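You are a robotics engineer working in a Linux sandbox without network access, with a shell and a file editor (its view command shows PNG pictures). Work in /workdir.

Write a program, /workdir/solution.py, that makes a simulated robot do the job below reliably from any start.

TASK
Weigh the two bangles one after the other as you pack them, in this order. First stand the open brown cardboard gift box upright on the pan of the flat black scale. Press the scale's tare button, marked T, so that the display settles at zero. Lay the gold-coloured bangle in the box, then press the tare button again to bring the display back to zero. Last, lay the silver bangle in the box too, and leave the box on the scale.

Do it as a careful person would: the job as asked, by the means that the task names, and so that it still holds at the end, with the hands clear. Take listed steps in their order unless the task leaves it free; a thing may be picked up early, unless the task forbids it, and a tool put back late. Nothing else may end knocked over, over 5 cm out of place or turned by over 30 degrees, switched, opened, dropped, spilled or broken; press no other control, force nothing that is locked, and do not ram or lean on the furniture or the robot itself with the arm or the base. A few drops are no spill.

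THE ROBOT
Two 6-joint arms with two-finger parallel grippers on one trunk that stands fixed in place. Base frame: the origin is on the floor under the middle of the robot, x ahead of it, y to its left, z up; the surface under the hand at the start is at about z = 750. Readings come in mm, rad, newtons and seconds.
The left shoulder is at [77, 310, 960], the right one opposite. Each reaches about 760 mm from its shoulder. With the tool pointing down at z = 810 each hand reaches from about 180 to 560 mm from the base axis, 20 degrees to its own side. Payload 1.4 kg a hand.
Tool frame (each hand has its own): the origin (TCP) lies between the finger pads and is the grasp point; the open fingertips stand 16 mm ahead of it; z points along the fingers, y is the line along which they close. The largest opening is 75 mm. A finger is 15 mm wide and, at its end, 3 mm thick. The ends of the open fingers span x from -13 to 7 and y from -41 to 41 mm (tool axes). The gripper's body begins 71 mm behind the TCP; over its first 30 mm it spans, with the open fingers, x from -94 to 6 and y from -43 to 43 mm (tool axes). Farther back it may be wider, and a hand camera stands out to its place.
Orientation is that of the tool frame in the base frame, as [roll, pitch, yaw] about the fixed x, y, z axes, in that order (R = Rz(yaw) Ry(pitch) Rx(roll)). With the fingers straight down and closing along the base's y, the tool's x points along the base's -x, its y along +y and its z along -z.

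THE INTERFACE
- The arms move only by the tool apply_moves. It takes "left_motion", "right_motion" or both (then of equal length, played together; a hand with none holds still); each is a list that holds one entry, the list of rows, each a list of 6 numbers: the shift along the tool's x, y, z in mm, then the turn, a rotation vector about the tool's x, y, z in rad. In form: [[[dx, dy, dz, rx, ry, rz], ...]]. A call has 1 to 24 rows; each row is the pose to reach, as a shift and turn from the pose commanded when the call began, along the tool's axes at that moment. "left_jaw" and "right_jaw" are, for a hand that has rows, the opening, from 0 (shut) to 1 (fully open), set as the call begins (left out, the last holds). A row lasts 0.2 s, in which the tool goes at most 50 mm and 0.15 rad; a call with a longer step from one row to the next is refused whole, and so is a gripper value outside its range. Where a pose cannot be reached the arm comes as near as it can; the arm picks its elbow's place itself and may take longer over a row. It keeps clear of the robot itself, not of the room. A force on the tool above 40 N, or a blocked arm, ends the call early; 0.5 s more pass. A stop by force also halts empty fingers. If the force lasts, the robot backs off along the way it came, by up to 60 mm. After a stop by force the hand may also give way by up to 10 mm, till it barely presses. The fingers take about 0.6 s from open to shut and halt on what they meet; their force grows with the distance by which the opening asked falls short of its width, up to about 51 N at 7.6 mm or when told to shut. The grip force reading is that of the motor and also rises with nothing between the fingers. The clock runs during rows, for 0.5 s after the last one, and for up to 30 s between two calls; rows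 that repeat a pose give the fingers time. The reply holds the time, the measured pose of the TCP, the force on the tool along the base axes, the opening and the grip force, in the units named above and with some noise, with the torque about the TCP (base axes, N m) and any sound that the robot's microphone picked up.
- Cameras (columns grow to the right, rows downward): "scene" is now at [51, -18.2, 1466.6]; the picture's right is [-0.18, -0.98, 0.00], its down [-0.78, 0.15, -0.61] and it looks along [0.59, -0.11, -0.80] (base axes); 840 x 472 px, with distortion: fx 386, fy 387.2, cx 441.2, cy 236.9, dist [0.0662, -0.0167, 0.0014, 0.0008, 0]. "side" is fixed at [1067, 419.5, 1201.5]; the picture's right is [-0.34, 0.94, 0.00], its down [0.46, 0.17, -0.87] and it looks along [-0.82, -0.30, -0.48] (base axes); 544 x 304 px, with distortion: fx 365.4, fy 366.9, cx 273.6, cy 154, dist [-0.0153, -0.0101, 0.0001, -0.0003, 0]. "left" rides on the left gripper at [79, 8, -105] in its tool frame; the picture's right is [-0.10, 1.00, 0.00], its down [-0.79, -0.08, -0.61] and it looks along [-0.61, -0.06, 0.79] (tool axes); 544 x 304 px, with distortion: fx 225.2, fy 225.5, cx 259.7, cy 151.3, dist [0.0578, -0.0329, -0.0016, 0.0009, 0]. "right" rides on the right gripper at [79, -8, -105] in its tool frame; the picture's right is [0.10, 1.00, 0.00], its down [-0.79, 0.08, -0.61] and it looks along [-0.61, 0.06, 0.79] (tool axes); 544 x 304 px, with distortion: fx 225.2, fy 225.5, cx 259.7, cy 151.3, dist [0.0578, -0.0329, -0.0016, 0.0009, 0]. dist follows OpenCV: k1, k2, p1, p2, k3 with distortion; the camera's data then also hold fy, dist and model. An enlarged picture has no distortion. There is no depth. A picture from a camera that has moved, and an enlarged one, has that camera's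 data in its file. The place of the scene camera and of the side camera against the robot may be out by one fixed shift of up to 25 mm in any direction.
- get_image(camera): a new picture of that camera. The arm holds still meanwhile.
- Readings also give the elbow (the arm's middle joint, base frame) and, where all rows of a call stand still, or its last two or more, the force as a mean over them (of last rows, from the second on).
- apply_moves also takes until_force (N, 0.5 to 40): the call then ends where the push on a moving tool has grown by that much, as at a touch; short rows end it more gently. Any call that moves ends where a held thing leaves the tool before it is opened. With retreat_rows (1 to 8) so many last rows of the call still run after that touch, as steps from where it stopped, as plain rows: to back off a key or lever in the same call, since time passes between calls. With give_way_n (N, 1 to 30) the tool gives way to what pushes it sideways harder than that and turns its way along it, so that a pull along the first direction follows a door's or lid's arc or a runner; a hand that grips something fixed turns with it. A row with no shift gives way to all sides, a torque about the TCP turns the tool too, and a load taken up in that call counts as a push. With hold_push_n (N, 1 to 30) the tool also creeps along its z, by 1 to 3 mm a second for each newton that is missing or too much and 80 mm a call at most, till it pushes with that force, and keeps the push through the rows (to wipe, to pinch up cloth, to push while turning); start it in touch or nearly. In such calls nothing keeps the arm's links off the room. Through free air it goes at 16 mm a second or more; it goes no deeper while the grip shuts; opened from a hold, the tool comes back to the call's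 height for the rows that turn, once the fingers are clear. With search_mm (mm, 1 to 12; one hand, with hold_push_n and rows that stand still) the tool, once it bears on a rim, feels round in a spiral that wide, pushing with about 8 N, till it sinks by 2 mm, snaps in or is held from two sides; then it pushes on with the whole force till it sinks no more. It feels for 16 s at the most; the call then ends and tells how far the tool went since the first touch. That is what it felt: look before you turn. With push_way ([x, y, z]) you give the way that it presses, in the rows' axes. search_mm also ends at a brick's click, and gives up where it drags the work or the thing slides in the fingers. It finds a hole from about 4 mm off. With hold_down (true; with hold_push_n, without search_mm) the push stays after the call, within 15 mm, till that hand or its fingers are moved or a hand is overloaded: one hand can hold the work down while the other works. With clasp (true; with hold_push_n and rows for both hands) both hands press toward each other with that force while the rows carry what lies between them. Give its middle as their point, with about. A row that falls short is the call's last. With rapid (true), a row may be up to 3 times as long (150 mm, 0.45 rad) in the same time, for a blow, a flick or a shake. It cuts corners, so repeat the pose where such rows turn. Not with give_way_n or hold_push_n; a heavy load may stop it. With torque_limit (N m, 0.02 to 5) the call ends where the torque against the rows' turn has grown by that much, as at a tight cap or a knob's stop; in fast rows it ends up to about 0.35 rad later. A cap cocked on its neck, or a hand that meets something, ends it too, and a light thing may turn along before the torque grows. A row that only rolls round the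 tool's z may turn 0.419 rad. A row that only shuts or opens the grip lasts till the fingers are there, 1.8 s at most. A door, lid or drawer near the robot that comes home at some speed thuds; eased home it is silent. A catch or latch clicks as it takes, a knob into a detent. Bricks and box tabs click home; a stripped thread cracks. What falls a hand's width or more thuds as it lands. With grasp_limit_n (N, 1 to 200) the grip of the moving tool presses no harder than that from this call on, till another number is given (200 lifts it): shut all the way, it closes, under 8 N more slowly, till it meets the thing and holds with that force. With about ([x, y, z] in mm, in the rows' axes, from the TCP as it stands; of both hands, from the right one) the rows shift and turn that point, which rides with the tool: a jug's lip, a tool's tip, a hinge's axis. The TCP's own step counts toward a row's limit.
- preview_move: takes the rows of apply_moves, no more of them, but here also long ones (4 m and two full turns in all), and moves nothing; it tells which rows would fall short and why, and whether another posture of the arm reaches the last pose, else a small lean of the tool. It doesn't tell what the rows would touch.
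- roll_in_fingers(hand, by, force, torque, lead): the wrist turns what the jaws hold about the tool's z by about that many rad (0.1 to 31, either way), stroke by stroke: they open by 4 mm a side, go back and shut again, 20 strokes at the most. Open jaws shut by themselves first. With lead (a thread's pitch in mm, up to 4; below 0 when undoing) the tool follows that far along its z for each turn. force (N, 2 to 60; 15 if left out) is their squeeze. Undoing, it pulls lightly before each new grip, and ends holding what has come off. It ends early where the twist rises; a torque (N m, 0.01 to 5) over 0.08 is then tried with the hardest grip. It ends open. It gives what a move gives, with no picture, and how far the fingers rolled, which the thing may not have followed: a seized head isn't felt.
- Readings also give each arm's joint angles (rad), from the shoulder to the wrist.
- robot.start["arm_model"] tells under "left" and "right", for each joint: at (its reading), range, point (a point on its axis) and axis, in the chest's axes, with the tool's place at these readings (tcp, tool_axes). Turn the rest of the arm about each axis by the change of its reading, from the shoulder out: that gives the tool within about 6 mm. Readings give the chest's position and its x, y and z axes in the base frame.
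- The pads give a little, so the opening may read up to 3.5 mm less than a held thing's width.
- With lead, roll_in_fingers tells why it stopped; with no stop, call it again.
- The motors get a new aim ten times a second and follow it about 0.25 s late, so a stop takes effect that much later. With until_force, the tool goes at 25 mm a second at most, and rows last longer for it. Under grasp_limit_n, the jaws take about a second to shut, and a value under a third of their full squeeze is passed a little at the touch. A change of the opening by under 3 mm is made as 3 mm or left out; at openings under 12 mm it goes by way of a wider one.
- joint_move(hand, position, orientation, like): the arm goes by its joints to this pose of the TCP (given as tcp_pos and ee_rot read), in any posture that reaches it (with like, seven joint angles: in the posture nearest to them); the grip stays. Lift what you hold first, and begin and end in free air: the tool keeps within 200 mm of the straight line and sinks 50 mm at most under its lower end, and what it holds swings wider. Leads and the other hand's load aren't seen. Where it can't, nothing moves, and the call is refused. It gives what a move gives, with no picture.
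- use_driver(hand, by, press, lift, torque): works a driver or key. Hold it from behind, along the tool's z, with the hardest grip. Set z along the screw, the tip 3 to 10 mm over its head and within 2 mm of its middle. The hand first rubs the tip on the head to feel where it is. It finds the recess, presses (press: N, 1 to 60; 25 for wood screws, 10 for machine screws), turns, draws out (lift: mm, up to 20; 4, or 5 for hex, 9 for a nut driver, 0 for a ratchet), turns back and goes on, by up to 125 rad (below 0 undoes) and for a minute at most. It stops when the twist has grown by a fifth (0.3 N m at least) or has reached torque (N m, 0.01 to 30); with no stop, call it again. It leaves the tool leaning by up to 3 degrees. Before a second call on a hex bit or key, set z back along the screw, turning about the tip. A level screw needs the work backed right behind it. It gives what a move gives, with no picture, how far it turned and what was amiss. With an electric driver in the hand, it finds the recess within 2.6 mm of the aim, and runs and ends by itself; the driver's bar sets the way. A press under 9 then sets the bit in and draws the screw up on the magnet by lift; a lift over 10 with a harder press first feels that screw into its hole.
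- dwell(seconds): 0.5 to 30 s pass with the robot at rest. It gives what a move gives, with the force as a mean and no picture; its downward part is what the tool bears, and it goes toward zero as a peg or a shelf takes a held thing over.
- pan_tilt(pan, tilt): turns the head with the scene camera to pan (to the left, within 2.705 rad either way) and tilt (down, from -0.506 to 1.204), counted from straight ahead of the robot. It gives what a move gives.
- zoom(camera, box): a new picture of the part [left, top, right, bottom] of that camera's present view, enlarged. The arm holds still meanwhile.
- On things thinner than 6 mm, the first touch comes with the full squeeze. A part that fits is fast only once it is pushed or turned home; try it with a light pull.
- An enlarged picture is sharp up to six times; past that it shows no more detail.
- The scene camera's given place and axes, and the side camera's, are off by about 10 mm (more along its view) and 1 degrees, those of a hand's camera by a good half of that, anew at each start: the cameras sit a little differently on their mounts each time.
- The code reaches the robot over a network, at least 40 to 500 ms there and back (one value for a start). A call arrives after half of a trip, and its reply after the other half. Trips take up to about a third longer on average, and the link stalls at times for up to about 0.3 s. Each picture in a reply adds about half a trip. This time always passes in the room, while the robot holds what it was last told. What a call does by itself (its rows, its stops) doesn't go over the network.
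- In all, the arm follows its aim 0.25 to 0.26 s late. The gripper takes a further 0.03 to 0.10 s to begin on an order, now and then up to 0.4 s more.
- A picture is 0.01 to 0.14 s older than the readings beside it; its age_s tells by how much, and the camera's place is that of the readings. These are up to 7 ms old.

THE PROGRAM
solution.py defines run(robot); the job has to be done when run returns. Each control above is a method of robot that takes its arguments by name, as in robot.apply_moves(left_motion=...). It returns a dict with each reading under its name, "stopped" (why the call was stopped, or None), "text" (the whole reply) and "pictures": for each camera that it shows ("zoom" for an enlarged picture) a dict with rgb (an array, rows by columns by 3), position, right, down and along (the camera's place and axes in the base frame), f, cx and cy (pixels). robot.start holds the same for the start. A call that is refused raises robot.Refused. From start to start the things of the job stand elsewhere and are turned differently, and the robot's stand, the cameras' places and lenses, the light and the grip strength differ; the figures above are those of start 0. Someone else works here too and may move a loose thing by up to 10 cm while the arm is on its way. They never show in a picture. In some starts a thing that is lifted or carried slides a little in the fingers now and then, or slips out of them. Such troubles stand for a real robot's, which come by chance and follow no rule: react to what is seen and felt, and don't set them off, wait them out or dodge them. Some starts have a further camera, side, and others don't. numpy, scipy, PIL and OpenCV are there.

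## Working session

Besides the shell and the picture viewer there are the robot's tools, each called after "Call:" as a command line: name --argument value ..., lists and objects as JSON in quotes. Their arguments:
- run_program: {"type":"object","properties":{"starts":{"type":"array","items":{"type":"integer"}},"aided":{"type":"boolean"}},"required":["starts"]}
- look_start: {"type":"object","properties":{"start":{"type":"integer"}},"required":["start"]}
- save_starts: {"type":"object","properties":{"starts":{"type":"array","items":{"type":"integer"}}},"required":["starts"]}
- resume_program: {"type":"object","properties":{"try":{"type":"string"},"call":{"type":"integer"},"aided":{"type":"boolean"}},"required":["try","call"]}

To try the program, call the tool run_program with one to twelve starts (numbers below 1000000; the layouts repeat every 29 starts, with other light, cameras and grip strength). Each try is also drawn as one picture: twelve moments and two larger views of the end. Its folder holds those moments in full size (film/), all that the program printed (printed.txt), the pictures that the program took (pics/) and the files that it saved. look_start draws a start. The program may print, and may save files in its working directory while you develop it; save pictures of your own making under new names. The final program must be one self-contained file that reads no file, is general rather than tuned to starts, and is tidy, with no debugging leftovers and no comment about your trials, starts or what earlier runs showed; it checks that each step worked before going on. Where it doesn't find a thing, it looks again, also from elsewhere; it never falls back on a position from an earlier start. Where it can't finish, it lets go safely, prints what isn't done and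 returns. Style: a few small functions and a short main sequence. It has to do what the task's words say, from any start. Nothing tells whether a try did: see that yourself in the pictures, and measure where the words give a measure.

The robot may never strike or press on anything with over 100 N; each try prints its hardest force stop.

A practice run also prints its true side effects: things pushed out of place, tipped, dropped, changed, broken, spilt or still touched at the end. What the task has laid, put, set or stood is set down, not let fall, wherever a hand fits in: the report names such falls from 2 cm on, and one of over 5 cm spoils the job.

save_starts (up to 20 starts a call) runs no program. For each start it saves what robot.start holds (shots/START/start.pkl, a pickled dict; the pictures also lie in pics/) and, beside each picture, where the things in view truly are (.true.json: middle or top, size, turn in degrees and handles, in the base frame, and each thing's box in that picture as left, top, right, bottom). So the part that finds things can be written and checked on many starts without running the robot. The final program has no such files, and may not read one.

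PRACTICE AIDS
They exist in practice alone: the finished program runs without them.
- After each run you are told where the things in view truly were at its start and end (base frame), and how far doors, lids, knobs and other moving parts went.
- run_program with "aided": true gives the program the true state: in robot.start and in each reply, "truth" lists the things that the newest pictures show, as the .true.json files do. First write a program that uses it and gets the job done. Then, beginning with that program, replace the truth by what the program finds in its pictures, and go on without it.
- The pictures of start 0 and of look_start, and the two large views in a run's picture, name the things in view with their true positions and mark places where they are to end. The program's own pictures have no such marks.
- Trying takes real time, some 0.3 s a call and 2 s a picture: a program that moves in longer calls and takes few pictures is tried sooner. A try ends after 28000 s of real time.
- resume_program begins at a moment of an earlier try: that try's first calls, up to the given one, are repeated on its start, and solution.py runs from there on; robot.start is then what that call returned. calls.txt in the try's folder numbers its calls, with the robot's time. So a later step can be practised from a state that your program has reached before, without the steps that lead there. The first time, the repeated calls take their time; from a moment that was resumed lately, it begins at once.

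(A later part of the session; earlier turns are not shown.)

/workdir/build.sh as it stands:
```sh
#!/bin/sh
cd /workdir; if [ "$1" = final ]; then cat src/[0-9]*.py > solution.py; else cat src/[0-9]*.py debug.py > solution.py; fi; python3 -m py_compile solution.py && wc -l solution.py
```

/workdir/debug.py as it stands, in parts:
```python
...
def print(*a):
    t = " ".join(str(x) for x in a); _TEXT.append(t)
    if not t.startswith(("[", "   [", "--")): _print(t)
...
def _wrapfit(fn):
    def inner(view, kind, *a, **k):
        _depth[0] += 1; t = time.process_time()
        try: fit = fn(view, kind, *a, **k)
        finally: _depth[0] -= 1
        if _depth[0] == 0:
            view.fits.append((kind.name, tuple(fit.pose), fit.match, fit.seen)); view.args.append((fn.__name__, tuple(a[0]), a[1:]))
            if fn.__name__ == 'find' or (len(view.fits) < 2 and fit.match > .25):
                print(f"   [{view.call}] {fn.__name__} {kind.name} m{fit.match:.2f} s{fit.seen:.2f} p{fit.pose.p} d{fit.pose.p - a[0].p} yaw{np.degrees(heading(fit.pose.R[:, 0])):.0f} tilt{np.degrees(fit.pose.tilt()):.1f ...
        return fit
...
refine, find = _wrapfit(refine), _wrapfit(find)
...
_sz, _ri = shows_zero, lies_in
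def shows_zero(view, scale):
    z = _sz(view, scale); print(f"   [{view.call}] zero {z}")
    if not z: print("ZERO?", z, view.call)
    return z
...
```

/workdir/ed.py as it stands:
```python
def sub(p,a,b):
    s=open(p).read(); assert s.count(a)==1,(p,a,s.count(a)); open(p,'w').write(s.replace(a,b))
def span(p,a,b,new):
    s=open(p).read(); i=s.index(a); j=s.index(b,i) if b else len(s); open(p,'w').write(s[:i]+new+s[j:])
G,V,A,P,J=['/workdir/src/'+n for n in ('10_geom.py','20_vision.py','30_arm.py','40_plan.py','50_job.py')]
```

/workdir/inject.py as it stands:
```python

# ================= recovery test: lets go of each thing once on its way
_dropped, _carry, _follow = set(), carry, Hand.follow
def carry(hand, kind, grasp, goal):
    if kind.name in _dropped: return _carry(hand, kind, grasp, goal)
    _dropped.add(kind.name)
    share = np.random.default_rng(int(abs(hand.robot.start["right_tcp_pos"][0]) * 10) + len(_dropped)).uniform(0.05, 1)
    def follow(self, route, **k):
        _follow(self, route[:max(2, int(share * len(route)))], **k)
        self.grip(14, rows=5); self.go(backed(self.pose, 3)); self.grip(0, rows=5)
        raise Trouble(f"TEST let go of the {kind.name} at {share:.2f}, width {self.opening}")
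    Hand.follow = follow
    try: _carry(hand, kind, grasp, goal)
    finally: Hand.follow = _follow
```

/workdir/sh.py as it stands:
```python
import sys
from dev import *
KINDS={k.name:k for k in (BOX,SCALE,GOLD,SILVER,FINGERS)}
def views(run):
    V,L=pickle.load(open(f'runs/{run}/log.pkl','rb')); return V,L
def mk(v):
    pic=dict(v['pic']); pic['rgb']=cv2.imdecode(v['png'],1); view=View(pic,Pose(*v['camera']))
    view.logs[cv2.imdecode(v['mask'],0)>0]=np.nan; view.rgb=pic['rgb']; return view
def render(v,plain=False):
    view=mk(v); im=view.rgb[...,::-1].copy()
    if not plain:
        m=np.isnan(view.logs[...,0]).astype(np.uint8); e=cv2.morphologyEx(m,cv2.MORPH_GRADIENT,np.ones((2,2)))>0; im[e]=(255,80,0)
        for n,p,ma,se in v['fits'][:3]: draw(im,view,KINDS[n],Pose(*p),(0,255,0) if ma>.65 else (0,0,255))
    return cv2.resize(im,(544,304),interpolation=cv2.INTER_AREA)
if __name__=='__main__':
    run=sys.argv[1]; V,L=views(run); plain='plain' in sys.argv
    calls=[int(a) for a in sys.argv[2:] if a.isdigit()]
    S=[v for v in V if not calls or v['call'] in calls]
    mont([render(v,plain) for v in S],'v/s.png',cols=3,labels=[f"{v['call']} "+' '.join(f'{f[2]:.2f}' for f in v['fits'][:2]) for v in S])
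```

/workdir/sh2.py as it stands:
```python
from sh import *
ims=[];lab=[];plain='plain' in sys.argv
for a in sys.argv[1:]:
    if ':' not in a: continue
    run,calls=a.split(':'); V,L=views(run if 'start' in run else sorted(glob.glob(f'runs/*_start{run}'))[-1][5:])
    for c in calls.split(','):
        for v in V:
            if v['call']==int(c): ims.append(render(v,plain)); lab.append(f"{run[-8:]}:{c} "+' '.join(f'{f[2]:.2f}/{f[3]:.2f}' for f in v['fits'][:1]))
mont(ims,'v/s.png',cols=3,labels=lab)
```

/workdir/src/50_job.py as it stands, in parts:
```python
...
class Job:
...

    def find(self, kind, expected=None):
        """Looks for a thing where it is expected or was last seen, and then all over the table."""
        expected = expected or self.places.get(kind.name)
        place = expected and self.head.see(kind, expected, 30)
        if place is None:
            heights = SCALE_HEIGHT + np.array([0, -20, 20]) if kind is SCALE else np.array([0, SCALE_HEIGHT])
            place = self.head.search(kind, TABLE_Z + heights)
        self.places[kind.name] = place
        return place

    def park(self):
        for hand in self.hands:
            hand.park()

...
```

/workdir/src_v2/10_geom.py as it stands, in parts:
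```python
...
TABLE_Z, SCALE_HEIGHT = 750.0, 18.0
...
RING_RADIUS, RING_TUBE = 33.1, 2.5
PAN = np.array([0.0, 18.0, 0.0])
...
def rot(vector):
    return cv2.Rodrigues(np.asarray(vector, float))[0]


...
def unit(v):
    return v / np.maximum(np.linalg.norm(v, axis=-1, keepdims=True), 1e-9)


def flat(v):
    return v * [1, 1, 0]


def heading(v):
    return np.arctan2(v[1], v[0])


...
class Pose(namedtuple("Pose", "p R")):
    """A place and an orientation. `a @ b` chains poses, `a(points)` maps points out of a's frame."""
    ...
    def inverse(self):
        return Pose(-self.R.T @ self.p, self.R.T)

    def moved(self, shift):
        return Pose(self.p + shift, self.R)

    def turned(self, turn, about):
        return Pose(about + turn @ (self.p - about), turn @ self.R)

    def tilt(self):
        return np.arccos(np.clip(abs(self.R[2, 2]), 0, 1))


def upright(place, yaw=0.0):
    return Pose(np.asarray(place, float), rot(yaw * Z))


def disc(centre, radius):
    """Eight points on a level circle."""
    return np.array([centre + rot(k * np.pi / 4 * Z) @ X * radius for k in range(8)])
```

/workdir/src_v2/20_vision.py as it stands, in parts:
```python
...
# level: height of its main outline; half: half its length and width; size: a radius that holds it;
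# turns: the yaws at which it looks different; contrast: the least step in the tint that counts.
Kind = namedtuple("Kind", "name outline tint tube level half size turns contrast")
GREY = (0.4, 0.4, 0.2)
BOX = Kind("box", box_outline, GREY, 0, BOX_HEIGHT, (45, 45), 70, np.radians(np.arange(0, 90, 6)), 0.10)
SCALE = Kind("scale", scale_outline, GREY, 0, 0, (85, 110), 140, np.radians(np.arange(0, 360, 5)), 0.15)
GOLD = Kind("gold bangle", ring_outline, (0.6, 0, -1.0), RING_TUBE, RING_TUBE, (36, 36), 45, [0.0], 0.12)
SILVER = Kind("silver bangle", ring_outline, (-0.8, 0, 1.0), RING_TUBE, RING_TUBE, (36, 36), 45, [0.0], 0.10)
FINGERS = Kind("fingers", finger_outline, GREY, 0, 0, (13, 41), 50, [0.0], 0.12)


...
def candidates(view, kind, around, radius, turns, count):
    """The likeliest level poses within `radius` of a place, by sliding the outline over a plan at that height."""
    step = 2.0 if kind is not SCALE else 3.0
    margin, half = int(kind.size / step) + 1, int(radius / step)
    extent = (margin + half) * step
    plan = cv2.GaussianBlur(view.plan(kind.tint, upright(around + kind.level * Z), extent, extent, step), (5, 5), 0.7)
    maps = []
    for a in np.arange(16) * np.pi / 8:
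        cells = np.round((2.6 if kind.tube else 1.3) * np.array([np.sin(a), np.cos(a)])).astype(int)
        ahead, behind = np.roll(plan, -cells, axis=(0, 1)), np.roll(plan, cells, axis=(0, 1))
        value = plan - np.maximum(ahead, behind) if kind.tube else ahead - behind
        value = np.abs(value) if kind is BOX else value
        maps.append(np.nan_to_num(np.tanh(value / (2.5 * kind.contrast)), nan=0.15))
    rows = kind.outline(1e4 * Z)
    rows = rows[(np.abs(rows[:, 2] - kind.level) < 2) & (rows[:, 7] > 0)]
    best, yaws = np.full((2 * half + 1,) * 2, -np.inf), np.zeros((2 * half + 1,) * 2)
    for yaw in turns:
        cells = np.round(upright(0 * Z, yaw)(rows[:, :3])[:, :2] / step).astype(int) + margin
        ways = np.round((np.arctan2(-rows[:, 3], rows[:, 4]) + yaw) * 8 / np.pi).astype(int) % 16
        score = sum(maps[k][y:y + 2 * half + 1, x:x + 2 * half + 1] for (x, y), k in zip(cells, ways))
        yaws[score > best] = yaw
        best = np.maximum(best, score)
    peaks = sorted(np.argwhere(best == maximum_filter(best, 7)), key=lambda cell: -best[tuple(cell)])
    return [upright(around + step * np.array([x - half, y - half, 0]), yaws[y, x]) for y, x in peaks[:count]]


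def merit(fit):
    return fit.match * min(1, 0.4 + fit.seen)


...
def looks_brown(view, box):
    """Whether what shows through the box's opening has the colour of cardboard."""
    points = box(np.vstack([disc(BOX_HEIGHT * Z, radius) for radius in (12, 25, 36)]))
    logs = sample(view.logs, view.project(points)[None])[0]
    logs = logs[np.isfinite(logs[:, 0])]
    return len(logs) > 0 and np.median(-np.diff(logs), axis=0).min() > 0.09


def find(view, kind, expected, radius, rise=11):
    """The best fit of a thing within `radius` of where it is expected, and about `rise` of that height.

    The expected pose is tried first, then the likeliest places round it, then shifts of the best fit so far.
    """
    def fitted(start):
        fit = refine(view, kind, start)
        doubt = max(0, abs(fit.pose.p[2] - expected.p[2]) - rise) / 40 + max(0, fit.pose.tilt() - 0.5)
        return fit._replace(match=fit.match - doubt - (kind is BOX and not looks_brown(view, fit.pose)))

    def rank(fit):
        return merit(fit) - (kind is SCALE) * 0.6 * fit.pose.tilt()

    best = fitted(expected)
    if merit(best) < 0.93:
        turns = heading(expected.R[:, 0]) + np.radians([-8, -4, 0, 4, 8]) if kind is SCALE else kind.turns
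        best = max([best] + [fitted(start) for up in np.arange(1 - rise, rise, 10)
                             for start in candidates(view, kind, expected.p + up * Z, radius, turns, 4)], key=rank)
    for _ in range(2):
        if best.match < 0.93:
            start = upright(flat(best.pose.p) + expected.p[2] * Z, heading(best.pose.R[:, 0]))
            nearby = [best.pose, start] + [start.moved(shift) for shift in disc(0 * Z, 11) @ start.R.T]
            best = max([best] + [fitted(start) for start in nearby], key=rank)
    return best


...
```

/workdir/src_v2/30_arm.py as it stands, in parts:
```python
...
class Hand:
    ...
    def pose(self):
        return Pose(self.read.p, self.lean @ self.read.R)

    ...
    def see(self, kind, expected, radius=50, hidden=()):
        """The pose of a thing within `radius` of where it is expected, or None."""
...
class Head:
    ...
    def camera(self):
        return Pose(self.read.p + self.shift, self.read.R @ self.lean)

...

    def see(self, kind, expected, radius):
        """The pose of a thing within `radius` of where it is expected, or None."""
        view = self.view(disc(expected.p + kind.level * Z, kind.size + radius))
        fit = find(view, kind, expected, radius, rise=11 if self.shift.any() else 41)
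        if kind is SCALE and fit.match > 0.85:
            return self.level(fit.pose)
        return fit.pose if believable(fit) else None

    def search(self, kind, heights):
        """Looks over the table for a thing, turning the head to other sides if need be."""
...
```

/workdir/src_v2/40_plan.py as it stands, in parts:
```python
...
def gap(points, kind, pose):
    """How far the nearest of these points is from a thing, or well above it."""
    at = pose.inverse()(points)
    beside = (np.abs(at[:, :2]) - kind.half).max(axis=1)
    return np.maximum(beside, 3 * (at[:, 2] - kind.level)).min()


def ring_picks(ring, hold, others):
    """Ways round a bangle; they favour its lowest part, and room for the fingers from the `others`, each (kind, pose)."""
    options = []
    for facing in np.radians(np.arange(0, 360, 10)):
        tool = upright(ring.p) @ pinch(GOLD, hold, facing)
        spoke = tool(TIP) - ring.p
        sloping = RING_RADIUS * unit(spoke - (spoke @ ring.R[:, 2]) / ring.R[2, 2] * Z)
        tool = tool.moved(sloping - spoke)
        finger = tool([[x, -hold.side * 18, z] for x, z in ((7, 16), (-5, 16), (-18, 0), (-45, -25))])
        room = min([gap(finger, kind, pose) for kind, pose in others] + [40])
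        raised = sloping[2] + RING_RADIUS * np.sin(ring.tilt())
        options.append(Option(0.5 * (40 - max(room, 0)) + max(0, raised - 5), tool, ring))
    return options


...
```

View /workdir/v/s.png

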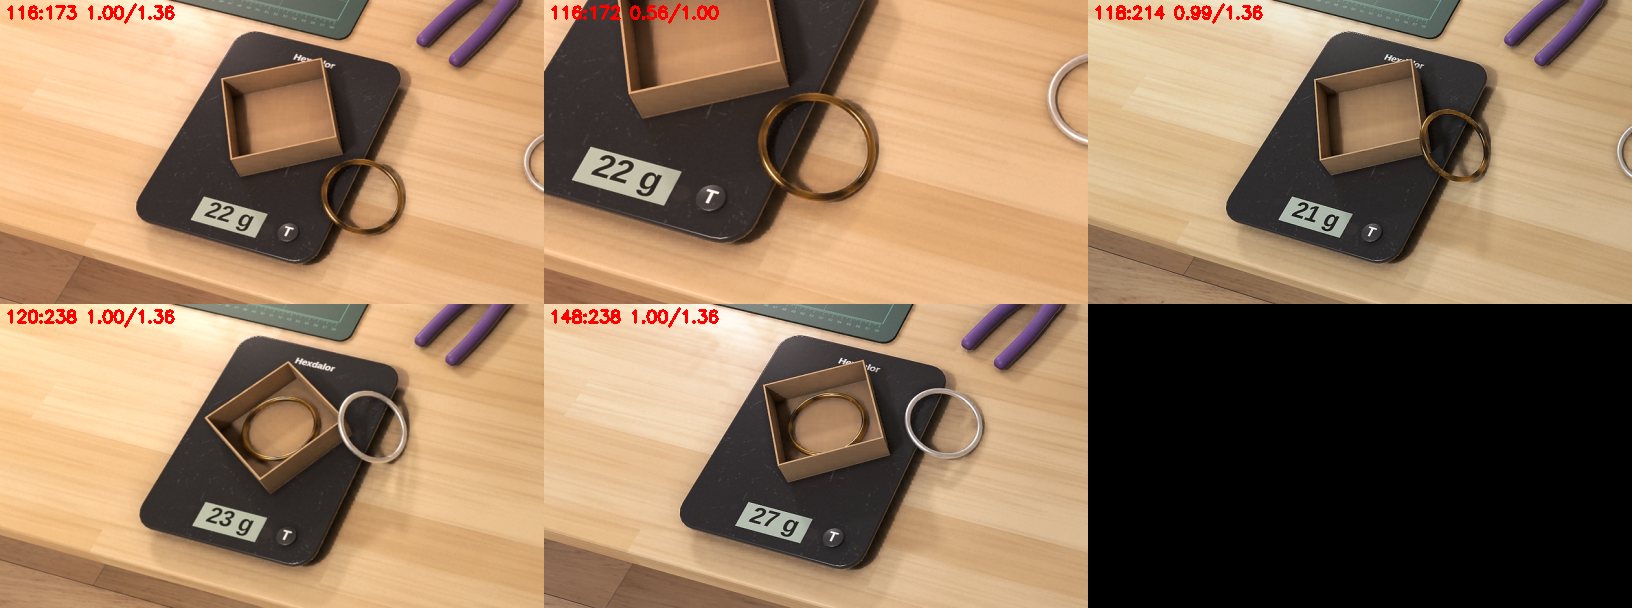

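```bash
cd /workdir && cat > e6.py <<'E'
from ed import *
sub(G,'''# turns: the yaws at which it looks different; contrast''','''# turns: the rotation vectors at which it looks different; contrast''') if False else None
sub(V,'''# turns: the yaws at which it looks different; contrast''','''# turns: the rotation vectors at which it looks different; contrast''')
sub(V,'np.radians(np.arange(0, 90, 6)), 0.10)','np.outer(np.radians(range(0, 90, 6)), Z), 0.10)')
sub(V,'np.radians(np.arange(0, 360, 5)), 0.15)','np.outer(np.radians(range(0, 360, 5)), Z), 0.15)')
sub(V,'45, [0.0], 0.12)','45, [0 * Z], 0.12)')
sub(V,'45, [0.0], 0.10)','45, [0 * Z], 0.10)')
sub(V,'50, [0.0], 0.12)\n','50, [0 * Z], 0.12)\nLEANS = np.vstack([0 * Z, disc(0 * Z, 0.3), disc(0 * Z, 0.55) @ rot(np.pi / 8 * Z), disc(0 * Z, 0.75)])\n')
sub(V,'"""The likeliest level poses within','"""The likeliest poses within')
span(V,'    best, yaws = np.full','def merit','''    sight = around + kind.level * Z - view.camera.p
    onto_plan = (np.eye(3) - np.outer(Z, sight / sight[2]))[:, :2]
    best, chosen = np.full((2 * half + 1,) * 2, -np.inf), np.zeros((2 * half + 1,) * 2, int)
    for n, turn in enumerate(turns):
        points, tangents = np.array([rows[:, :3] - kind.level * Z, rows[:, 3:6]]) @ rot(turn).T @ onto_plan
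        cells = np.clip(np.round(points / step).astype(int), -margin, margin) + margin
        ways = np.round(np.arctan2(-tangents[:, 0], tangents[:, 1]) * 8 / np.pi).astype(int) % 16
        score = sum(maps[k][y:y + 2 * half + 1, x:x + 2 * half + 1] for (x, y), k in zip(cells, ways))
        chosen[score > best] = n
        best = np.maximum(best, score)
    peaks = sorted(np.argwhere(best == maximum_filter(best, 7)), key=lambda cell: -best[tuple(cell)])
    return [Pose(around + step * np.array([x - half, y - half, 0]), rot(turns[chosen[y, x]])) for y, x in peaks[:count]]


''')
sub(V,'''then shifts of the best fit so far.
    """
''','''then shifts of the best fit so far.
    A bangle that is expected to lean is sought at any slant.
    """
    leaning = kind.tube and expected.tilt() > 0.2
    turns = LEANS if leaning else kind.turns
    if kind is SCALE:
        turns = np.outer(heading(expected.R[:, 0]) + np.radians([-8, -4, 0, 4, 8]), Z)

''')
sub(V,'max(0, fit.pose.tilt() - 0.5)','max(0, fit.pose.tilt() - (0.85 if leaning else 0.5))')
sub(V,'''        turns = heading(expected.R[:, 0]) + np.radians([-8, -4, 0, 4, 8]) if kind is SCALE else kind.turns
''','')
sub(J,'''        """Looks for a thing where it is expected or was last seen, and then all over the table."""
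        expected = expected or self.places.get(kind.name)
        place = expected and self.head.see(kind, expected, 30)
''','''        """Looks for a thing where it was last seen, for a bangle also leaning on the scale, and then all over the table."""
        last = self.places.get(kind.name)
        place = last and self.head.see(kind, last, 30)
        if place is None and last and kind.tube:
            place = self.head.see(kind, self.places[SCALE.name] @ Pose(5 * Z, rot(0.5 * X)), 150, rise=21)
''')
sub(J,'def find(self, kind, expected=None):','def find(self, kind):')
sub(A,'''    def see(self, kind, expected, radius):
''','''    def see(self, kind, expected, radius, rise=11):
''')
sub(A,'rise=11 if self.shift.any() else 41)','rise if self.shift.any() else 41)')
sub(P,'+ max(0, raised - 5), tool','+ 2 * max(0, raised - 5), tool')
E
grep -n "self.find(.*,.*)" src/50_job.py; python3 e6.py && ./build.sh && cat dev.py | head -20
cat > t31.py <<'E'
from sh import *
import time
for run,c,kind,true in (('116',173,GOLD,(444,-89,765)),('118',214,GOLD,(483,-45,775)),('120',238,SILVER,(501,-57,776)),('148',238,SILVER,(504,-149,765))):
    V,L=views('014_start'+run)
    S=[v for v in V if v['fits'] and v['fits'][0][0]=='scale' and v['args'][0][0]=='find' and v['call']>c-35]
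    for v in S:
        view=mk(v); scale=Pose(*v['fits'][0][1]); t=time.time()
        for k in (kind,):
            f=find(view,k,scale@Pose(5*Z,rot(.5*X)),150,21)
            print(run,v['call'],k.name,f'{merit(f):.2f}',scale.inverse()(f.pose.p),'tilt',round(np.degrees(f.pose.tilt())),'n',f.pose.R[:,2]*100,round(time.time()-t,1))
    sm={'116':(537,-42),'118':(537,28),'120':(537,28),'148':(537,-42)}[run]
    print('   true',upright([*sm,768],np.radians(-135)).inverse()(np.array(true)-2.5*Z))
E
python3 t31.py
```

```text
164:            scale, box = self.find(SCALE), self.find(BOX)
179:        hand, near_box = transfer(self.hands, kind, self.find(kind), lambda ring, hold: ring_picks(ring, hold, others),
1104 solution.py
import glob
from dat import *
for f in sorted(glob.glob('/workdir/src/[0-9]*.py')): exec(compile(open(f).read(),f,'exec'))
np.set_printoptions(precision=1,suppress=True,linewidth=160)
def draw(img,view,kind,pose,col=(0,255,0),k=1):
    rows=kind.outline(pose.inverse()(view.camera.p))
    for u,v in view.project(pose(rows[:,:3])):
        if abs(u)<3000 and abs(v)<3000: cv2.circle(img,(int(((u+.5)*k-.5)*16),int(((v+.5)*k-.5)*16)),16,col,-1,cv2.LINE_AA,4)
def tool(r,side): return Pose(np.array(r[side+'_tcp_pos']),Rotation.from_euler('xyz',r[side+'_ee_rot']).as_matrix())
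def truepose(T,kind):
    t=T[{'box':'gift box','scale':'kitchen scale','gold bangle':'brass bangle','silver bangle':'silver bangle'}[kind.name]]
    return upright([*t['centre'][:2],768 if kind is SCALE else 750],np.radians(t['yaw']))
def mount(start,side): return tool(start,side).inverse()@camera_pose(start['pictures'][side])
116 143 gold bangle 0.66 [ 95.9 -25.1 -17.9] tilt 22 n [-30.6 -22.2  92.6] 1.2
116 159 gold bangle 0.65 [ 96.1 -25.5 -17.3] tilt 21 n [-29.3 -21.   93.3] 1.1
116 173 gold bangle 0.60 [ 96.7 -26.2 -15.9] tilt 21 n [-28.5 -20.5  93.6] 1.1
   true [ 99.  -32.5  -5.5]
118 181 gold bangle 0.69 [87.3 19.5 -1.7] tilt 52 n [-51.6  59.6  61.5] 1.2
118 197 gold bangle 0.72 [88.5 18.2  1. ] tilt 53 n [-52.1  60.3  60.3] 1.3
118 214 gold bangle 0.72 [88.4 18.4  0.7] tilt 53 n [-51.7  60.4  60.7] 1.2
   true [89.8 13.4  4.5]
120 208 silver bangle 0.97 [87.3 35.8 10.1] tilt 50 n [-48.5  59.6  64. ] 0.7
120 218 silver bangle 0.97 [87.6 35.6 10.8] tilt 50 n [-48.2  59.7  64.1] 0.6
120 228 silver bangle 0.96 [87.1 35.9  9.8] tilt 50 n [-48.3  59.9  63.8] 0.6
120 238 silver bangle 0.96 [87.4 35.7 10.3] tilt 50 n [-48.5  60.   63.7] 0.7
   true [85.6 34.6  5.5]
148 208 silver bangle 1.00 [96.5 55.8 -7.8] tilt 23 n [-29.5 -26.2  91.9] 0.9
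148 218 silver bangle 1.00 [96.8 55.5 -7.2] tilt 23 n [-29.4 -26.2  91.9] 0.7
148 228 silver bangle 1.00 [97.  55.4 -6.8] tilt 23 n [-29.4 -26.   92. ] 0.7
148 238 silver bangle 1.00 [96.7 55.5 -7.2] tilt 23 n [-29.  -26.1  92.1] 0.7
   true [99.  52.3 -5.5]
```

```bash
cd /workdir && cat > e7.py <<'E'
from ed import *
span(V,'    A bangle that is expected to lean','    best = fitted(expected)','''    A bangle that is expected to lean is sought at any slant and judged more mildly.
    """
    leaning = kind.tube and expected.tilt() > 0.2
    turns = LEANS if leaning else kind.turns
    if kind is SCALE:
        turns = np.outer(heading(expected.R[:, 0]) + np.radians([-8, -4, 0, 4, 8]), Z)

    def fitted(start):
        fit = refine(view, kind, start)
        doubt = max(0, abs(fit.pose.p[2] - expected.p[2]) - rise) / 40 + max(0, fit.pose.tilt() - (0.9 if leaning else 0.5))
        return fit._replace(match=fit.match - doubt + 0.1 * leaning - (kind is BOX and not looks_brown(view, fit.pose)))

    def rank(fit):
        return merit(fit) - (kind is SCALE) * 0.6 * fit.pose.tilt() - leaning * 0.2 * (expected.inverse() @ fit.pose).tilt()

''')
sub(V,'leaning = kind.tube and expected.tilt() > 0.2','leaning = kind.tube > 0 and expected.tilt() > 0.2')
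sub(V,'''    if merit(best) < 0.93:
''','''    if merit(best) < 0.93 or leaning:
''')
sub(J,'''            place = self.head.see(kind, self.places[SCALE.name] @ Pose(5 * Z, rot(0.5 * X)), 150, rise=21)
''','''            pan = self.places[SCALE.name](PAN)
            out = unit(flat(last.p - pan))
            place = self.head.see(kind, Pose(pan + 50 * out + 5 * Z, rot(0.55 * np.cross(Z, out))), 110, rise=21)
''')
E
python3 e7.py && ./build.sh
cat > t31.py <<'E'
from sh import *
import time
for run,c,kind,true,last in (('116',173,GOLD,(444,-89,765),(393,-107)),('118',214,GOLD,(483,-45,775),(426,-76)),('120',238,SILVER,(501,-57,776),(362,-212)),('148',238,SILVER,(504,-149,765),(438,-212))):
    V,L=views('014_start'+run)
    S=[v for v in V if v['fits'] and v['fits'][0][0]=='scale' and v['args'][0][0]=='find' and v['call']>c-35]
    for v in S:
        view=mk(v); scale=Pose(*v['fits'][0][1]); t=time.time()
        pan=scale(PAN); out=unit(flat(np.r_[last,0]-pan))
        for k in (kind,):
            f=find(view,k,Pose(pan + 50 * out + 5 * Z, rot(0.55 * np.cross(Z, out))),110,21)
            print(run,v['call'],k.name,f'{merit(f):.2f}',scale.inverse()(f.pose.p),'tilt',round(np.degrees(f.pose.tilt())),'n',f.pose.R[:,2]*100,round(time.time()-t,1))
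    sm={'116':(537,-42),'118':(537,28),'120':(537,28),'148':(537,-42)}[run]
    print('   true',upright([*sm,768],np.radians(-135)).inverse()(np.array(true)-2.5*Z))
# false positives: no ring near the scale
import os
M=[]
for run in sorted(os.listdir('runs')):
    if run[:3]!='013': continue
    V,L=views(run)
    v=[v for v in V if v['fits'] and v['fits'][0][0]=='scale' and v['args'][0][0]=='find' and v['camera'][0][2]>1200][3]
    view=mk(v); scale=Pose(*v['fits'][0][1]); pan=scale(PAN); out=unit(np.array([-.5,-.8,0]))
    for k in (GOLD,SILVER):
        f=find(view,k,Pose(pan + 50 * out + 5 * Z, rot(0.55 * np.cross(Z, out))),110,21)
        print(run,v['call'],k.name,f'{merit(f):.2f}',scale.inverse()(f.pose.p),'tilt',round(np.degrees(f.pose.tilt())))
E
python3 t31.py
```

```text
1106 solution.py
116 143 gold bangle 0.78 [ 95.8 -25.1 -18. ] tilt 21 n [-29.7 -21.3  93.1] 1.2
116 159 gold bangle 0.77 [ 96.1 -25.5 -17.4] tilt 21 n [-29.4 -21.   93.3] 1.2
116 173 gold bangle 0.77 [ 96.9 -26.5 -15.4] tilt 21 n [-28.4 -20.6  93.6] 1.2
   true [ 99.  -32.5  -5.5]
118 181 gold bangle 0.73 [ 81.6  25.4 -14.8] tilt 50 n [-50.3  57.1  64.8] 1.2
118 197 gold bangle 0.85 [88.6 18.2  0.9] tilt 53 n [-51.8  60.5  60.5] 1.1
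118 214 gold bangle 0.86 [87.2 19.6 -2.1] tilt 52 n [-51.5  59.7  61.5] 1.2
   true [89.8 13.4  4.5]
120 208 silver bangle 1.09 [86.1 37.   7.4] tilt 50 n [-48.5  59.2  64.4] 0.6
120 218 silver bangle 1.09 [87.7 35.4 11.1] tilt 50 n [-48.2  59.9  63.9] 0.7
120 228 silver bangle 1.09 [87.2 35.8 10.1] tilt 50 n [-48.4  59.9  63.8] 0.7
120 238 silver bangle 1.08 [87.8 35.2 11.3] tilt 50 n [-48.4  60.   63.7] 0.6
   true [85.6 34.6  5.5]
148 208 silver bangle 1.10 [98.1 53.2 -3.5] tilt 23 n [-28.  -26.8  92.2] 0.6
148 218 silver bangle 1.10 [97.6 54.4 -5.3] tilt 23 n [-29.1 -27.   91.8] 0.6
148 228 silver bangle 1.10 [98.4 53.1 -3.1] tilt 23 n [-28.1 -26.9  92.1] 0.6
148 238 silver bangle 1.10 [97.7 54.  -4.7] tilt 23 n [-28.5 -26.8  92. ] 0.6
   true [99.  52.3 -5.5]
013_start136 40 gold bangle 0.36 [ 64.3 -86.1  22.1] tilt 32
013_start136 40 silver bangle 0.13 [ 48.7 -13.3   6.6] tilt 31
013_start141 47 gold bangle 0.33 [ 61.7 -80.4   3.8] tilt 1
013_start141 47 silver bangle 0.27 [198.   36.  -14.7] tilt 31
013_start142 43 gold bangle 0.38 [ -9.4 125.   24.9] tilt 34
013_start142 43 silver bangle 1.10 [183.8  77.3 -13.2] tilt 1
013_start143 53 gold bangle 0.66 [163.8 -12.5 -19.3] tilt 17
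013_start143 53 silver bangle 1.10 [159.7 -11.2 -15.8] tilt 1
013_start144 54 gold bangle 0.43 [ 56.9 -89.4   3.1] tilt 30
013_start144 54 silver bangle 0.23 [180.9  21.1  14. ] tilt 1
013_start148 48 gold bangle 0.74 [202.6  24.7  18.6] tilt 14
013_start148 48 silver bangle 0.94 [196.5  32.5  12.8] tilt 4
013_start154 49 gold bangle 1.07 [-24.6 114.3   5. ] tilt 53
013_start154 49 silver bangle 0.37 [196.8  28.7  25.5] tilt 42
013_start165 40 gold bangle 0.36 [ 58.1 -84.2   6.3] tilt 18
013_start165 40 silver bangle 0.13 [45.8 -9.3  4.1] tilt 32
013_start167 45 gold bangle 0.34 [ 61.8 -87.2  15.9] tilt 18
013_start167 45 silver bangle 1.08 [151.3  -0.6 -16.8] tilt 0
013_start168 43 gold bangle 0.45 [ 63.4 -91.9  15.6] tilt 18
013_start168 43 silver bangle 0.13 [45.7 27.   4.5] tilt 31
013_start169 44 gold bangle 0.43 [ 62.6 -94.4  21.3] tilt 17
013_start169 44 silver bangle 0.26 [192.3  24.   -5.3] tilt 43
013_start170 43 gold bangle 0.40 [ 65.7 -84.1  23.5] tilt 18
013_start170 43 silver bangle 0.16 [47.4 31.   5.7] tilt 31
```

```bash
cd /workdir && python3 sh2.py 013_start154:49 013_start143:53 013_start148:48 plain
```

```text
(no output)
```

View /workdir/v/s.png

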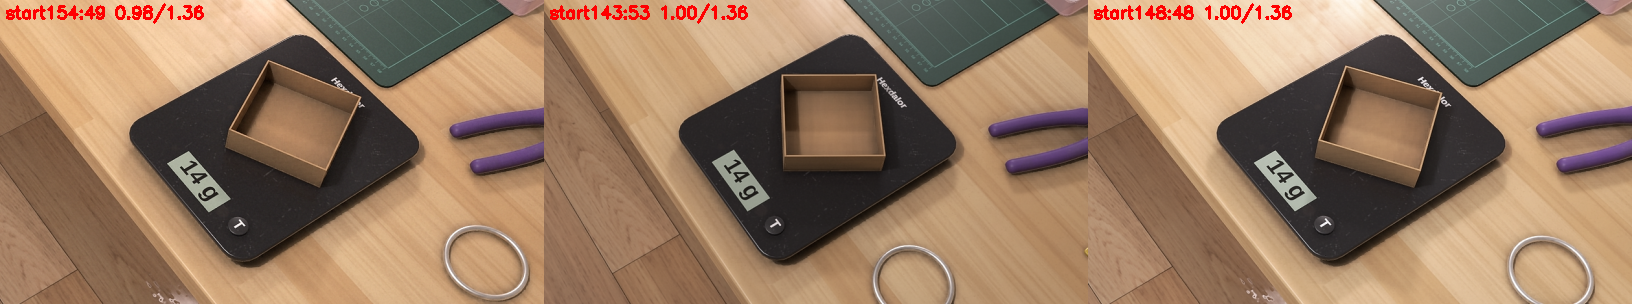

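```bash
cd /workdir && cat > e8.py <<'E'
from ed import *
span(V,'def find(view, kind, expected','def shows_zero','''def find_leaning(view, kind, expected, radius):
    """The best fit of a bangle at any slant; of two slants that look alike, the one nearer to that expected."""
    def fitted(start):
        fit = refine(view, kind, refine(view, kind, start).pose)
        edge_on = abs(fit.pose.R[:, 2] @ unit(fit.pose.p - view.camera.p)) < 0.4
        unlikely = edge_on or fit.pose.tilt() > 1 or abs(fit.pose.p[2] - expected.p[2]) > 35
        return fit._replace(match=0 if unlikely else fit.match + 0.1)

    starts = [expected] + [start for up in (-12, 0, 12) for start in candidates(view, kind, expected.p + up * Z, radius, LEANS, 4)]
    starts += [start.turned(rot(np.pi * unit(start.p - view.camera.p)), start.p) for start in starts]
    return max(map(fitted, starts), key=lambda fit: merit(fit) - 0.2 * (expected.inverse() @ fit.pose).tilt())


def find(view, kind, expected, radius, rise=11):
    """The best fit of a thing within `radius` of where it is expected, and about `rise` of that height.

    The expected pose is tried first, then the likeliest places round it, then shifts of the best fit so far.
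    """
    def fitted(start):
        fit = refine(view, kind, start)
        doubt = max(0, abs(fit.pose.p[2] - expected.p[2]) - rise) / 40 + max(0, fit.pose.tilt() - 0.5)
        return fit._replace(match=fit.match - doubt - (kind is BOX and not looks_brown(view, fit.pose)))

    def rank(fit):
        return merit(fit) - (kind is SCALE) * 0.6 * fit.pose.tilt()

    if kind.tube and expected.tilt() > 0.2:
        return find_leaning(view, kind, expected, radius)
    best = fitted(expected)
    if merit(best) < 0.93:
        turns = np.outer(heading(expected.R[:, 0]) + np.radians([-8, -4, 0, 4, 8]), Z) if kind is SCALE else kind.turns
        best = max([best] + [fitted(start) for up in np.arange(1 - rise, rise, 10)
                             for start in candidates(view, kind, expected.p + up * Z, radius, turns, 4)], key=rank)
    for _ in range(2):
        if best.match < 0.93:
            start = upright(flat(best.pose.p) + expected.p[2] * Z, heading(best.pose.R[:, 0]))
            nearby = [best.pose, start] + [start.moved(shift) for shift in disc(0 * Z, 11) @ start.R.T]
            best = max([best] + [fitted(start) for start in nearby], key=rank)
    return best


''')
sub(A,'''    def see(self, kind, expected, radius, rise=11):
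''','''    def see(self, kind, expected, radius):
''')
sub(A,'rise if self.shift.any() else 41)','rise=11 if self.shift.any() else 41)')
span(J,'    def find(self, kind):','    def park(self):','''    def find(self, kind):
        """Looks for a thing where it was last seen, then where a bangle may have fallen, then all over the table."""
        last = self.places.get(kind.name)
        place = last and (self.head.see(kind, last, 30) or self.fallen(kind, last))
        if place is None:
            heights = SCALE_HEIGHT + np.array([0, -20, 20]) if kind is SCALE else np.array([0, SCALE_HEIGHT])
            place = self.head.search(kind, TABLE_Z + heights)
        self.places[kind.name] = place
        return place

    def fallen(self, kind, last):
        """The pose of a bangle that slipped on its way from `last` and leans on the scale or the box, or None."""
        if not kind.tube:
            return None
        scale = self.places[SCALE.name]
        out = unit(flat(last.p - scale(PAN)))
        ring = self.head.see(kind, Pose(scale(PAN) + 50 * out + 5 * Z, rot(0.55 * np.cross(Z, out))), 110)
        return ring if ring and gap([flat(ring.p)], SCALE, scale) < RING_RADIUS else None

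''')
E
python3 e8.py && ./build.sh && sed -i 's/,110,21)/,110)/' t31.py && python3 t31.py
```

```text
1121 solution.py
116 143 gold bangle 0.90 [ 94.3 -23.1 -22. ] tilt 25 n [-33.8 -25.4  90.6] 1.4
116 159 gold bangle 0.91 [ 94.4 -21.6 -22.6] tilt 48 n [-63.   39.5  66.8] 1.4
116 173 gold bangle 0.86 [ 94.2 -22.7 -22.4] tilt 25 n [-33.9 -25.6  90.5] 1.3
   true [ 99.  -32.5  -5.5]
118 181 gold bangle 0.81 [90.7 13.6  7.8] tilt 44 n [-33.  -61.7  71.5] 1.3
118 197 gold bangle 0.85 [90.8 13.3  8.4] tilt 45 n [-33.  -62.1  71.1] 1.3
118 214 gold bangle 0.85 [90.5 13.9  7.3] tilt 44 n [-33.7 -61.4  71.4] 1.3
   true [89.8 13.4  4.5]
120 208 silver bangle 1.09 [87.1 33.4 12.4] tilt 47 n [-40.9 -60.1  68.7] 1.4
120 218 silver bangle 1.09 [86.6 34.1 11.1] tilt 46 n [-41.1 -59.6  69. ] 1.7
120 228 silver bangle 1.09 [86.9 33.6 12.1] tilt 46 n [-40.6 -59.8  69.1] 1.5
120 238 silver bangle 1.10 [85.4 35.3  8.3] tilt 46 n [-41.3 -59.3  69.2] 1.5
   true [85.6 34.6  5.5]
148 208 silver bangle 1.10 [97.1 54.8 -6.1] tilt 24 n [-29.8 -27.7  91.3] 1.3
148 218 silver bangle 1.10 [97.7 54.1 -4.9] tilt 24 n [-29.7 -27.7  91.4] 1.3
148 228 silver bangle 1.10 [97.9 53.9 -4.4] tilt 23 n [-29.1 -27.1  91.8] 1.3
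148 238 silver bangle 1.10 [97.7 54.  -4.7] tilt 24 n [-29.2 -27.6  91.6] 1.3
   true [99.  52.3 -5.5]
013_start136 40 gold bangle 0.36 [ 58.4 -83.2   7.9] tilt 31
013_start136 40 silver bangle 0.13 [ 48.7 -13.4   6.1] tilt 32
013_start141 47 gold bangle 0.20 [34.8 34.8  8.3] tilt 32
013_start141 47 silver bangle 0.29 [199.8  26.1   5.4] tilt 17
013_start142 43 gold bangle 0.39 [-11.8 128.4  17.2] tilt 34
013_start142 43 silver bangle 0.33 [183.5  42.8  18.3] tilt 40
013_start143 53 gold bangle 0.64 [162.   -7.1 -18.8] tilt 15
013_start143 53 silver bangle 1.10 [159.8 -11.3 -15.7] tilt 2
013_start144 54 gold bangle 0.38 [ 62.5 -88.7  15.1] tilt 18
013_start144 54 silver bangle 0.21 [179.7  28.8  -5.8] tilt 41
013_start148 48 gold bangle 0.64 [202.1  28.2  16.7] tilt 14
013_start148 48 silver bangle 0.88 [198.6  26.   20.3] tilt 9
013_start154 49 gold bangle 0.28 [-75.4  24.7  17. ] tilt 45
013_start154 49 silver bangle 0.64 [198.4  44.   21.7] tilt 53
013_start165 40 gold bangle 0.41 [ 56.8 -83.3   3.6] tilt 40
013_start165 40 silver bangle 0.12 [ 48.9 -11.3   4.8] tilt 31
013_start167 45 gold bangle 0.38 [ 60.  -86.   11.7] tilt 19
013_start167 45 silver bangle 1.10 [151.    0.1 -18.1] tilt 0
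013_start168 43 gold bangle 0.39 [  58.6 -101.     2.7] tilt 40
013_start168 43 silver bangle 0.15 [197.5  18.2  -7.5] tilt 32
013_start169 44 gold bangle 0.40 [ 60.6 -92.7  15.7] tilt 19
013_start169 44 silver bangle 0.20 [176.   19.3  -5.5] tilt 17
013_start170 43 gold bangle 0.35 [ 63.5 -84.3  18.7] tilt 15
013_start170 43 silver bangle 0.16 [47.5 31.5  5.9] tilt 31
```

```bash
cd /workdir && cat src/[0-9]*.py debug.py inject.py > solution.py && sed -i 's/_depth\[0\] += 1; t = time.process_time()/_depth[0] += 1; t = time.process_time()/' solution.py && python3 -m py_compile solution.py && echo ok
```

```text
ok
```

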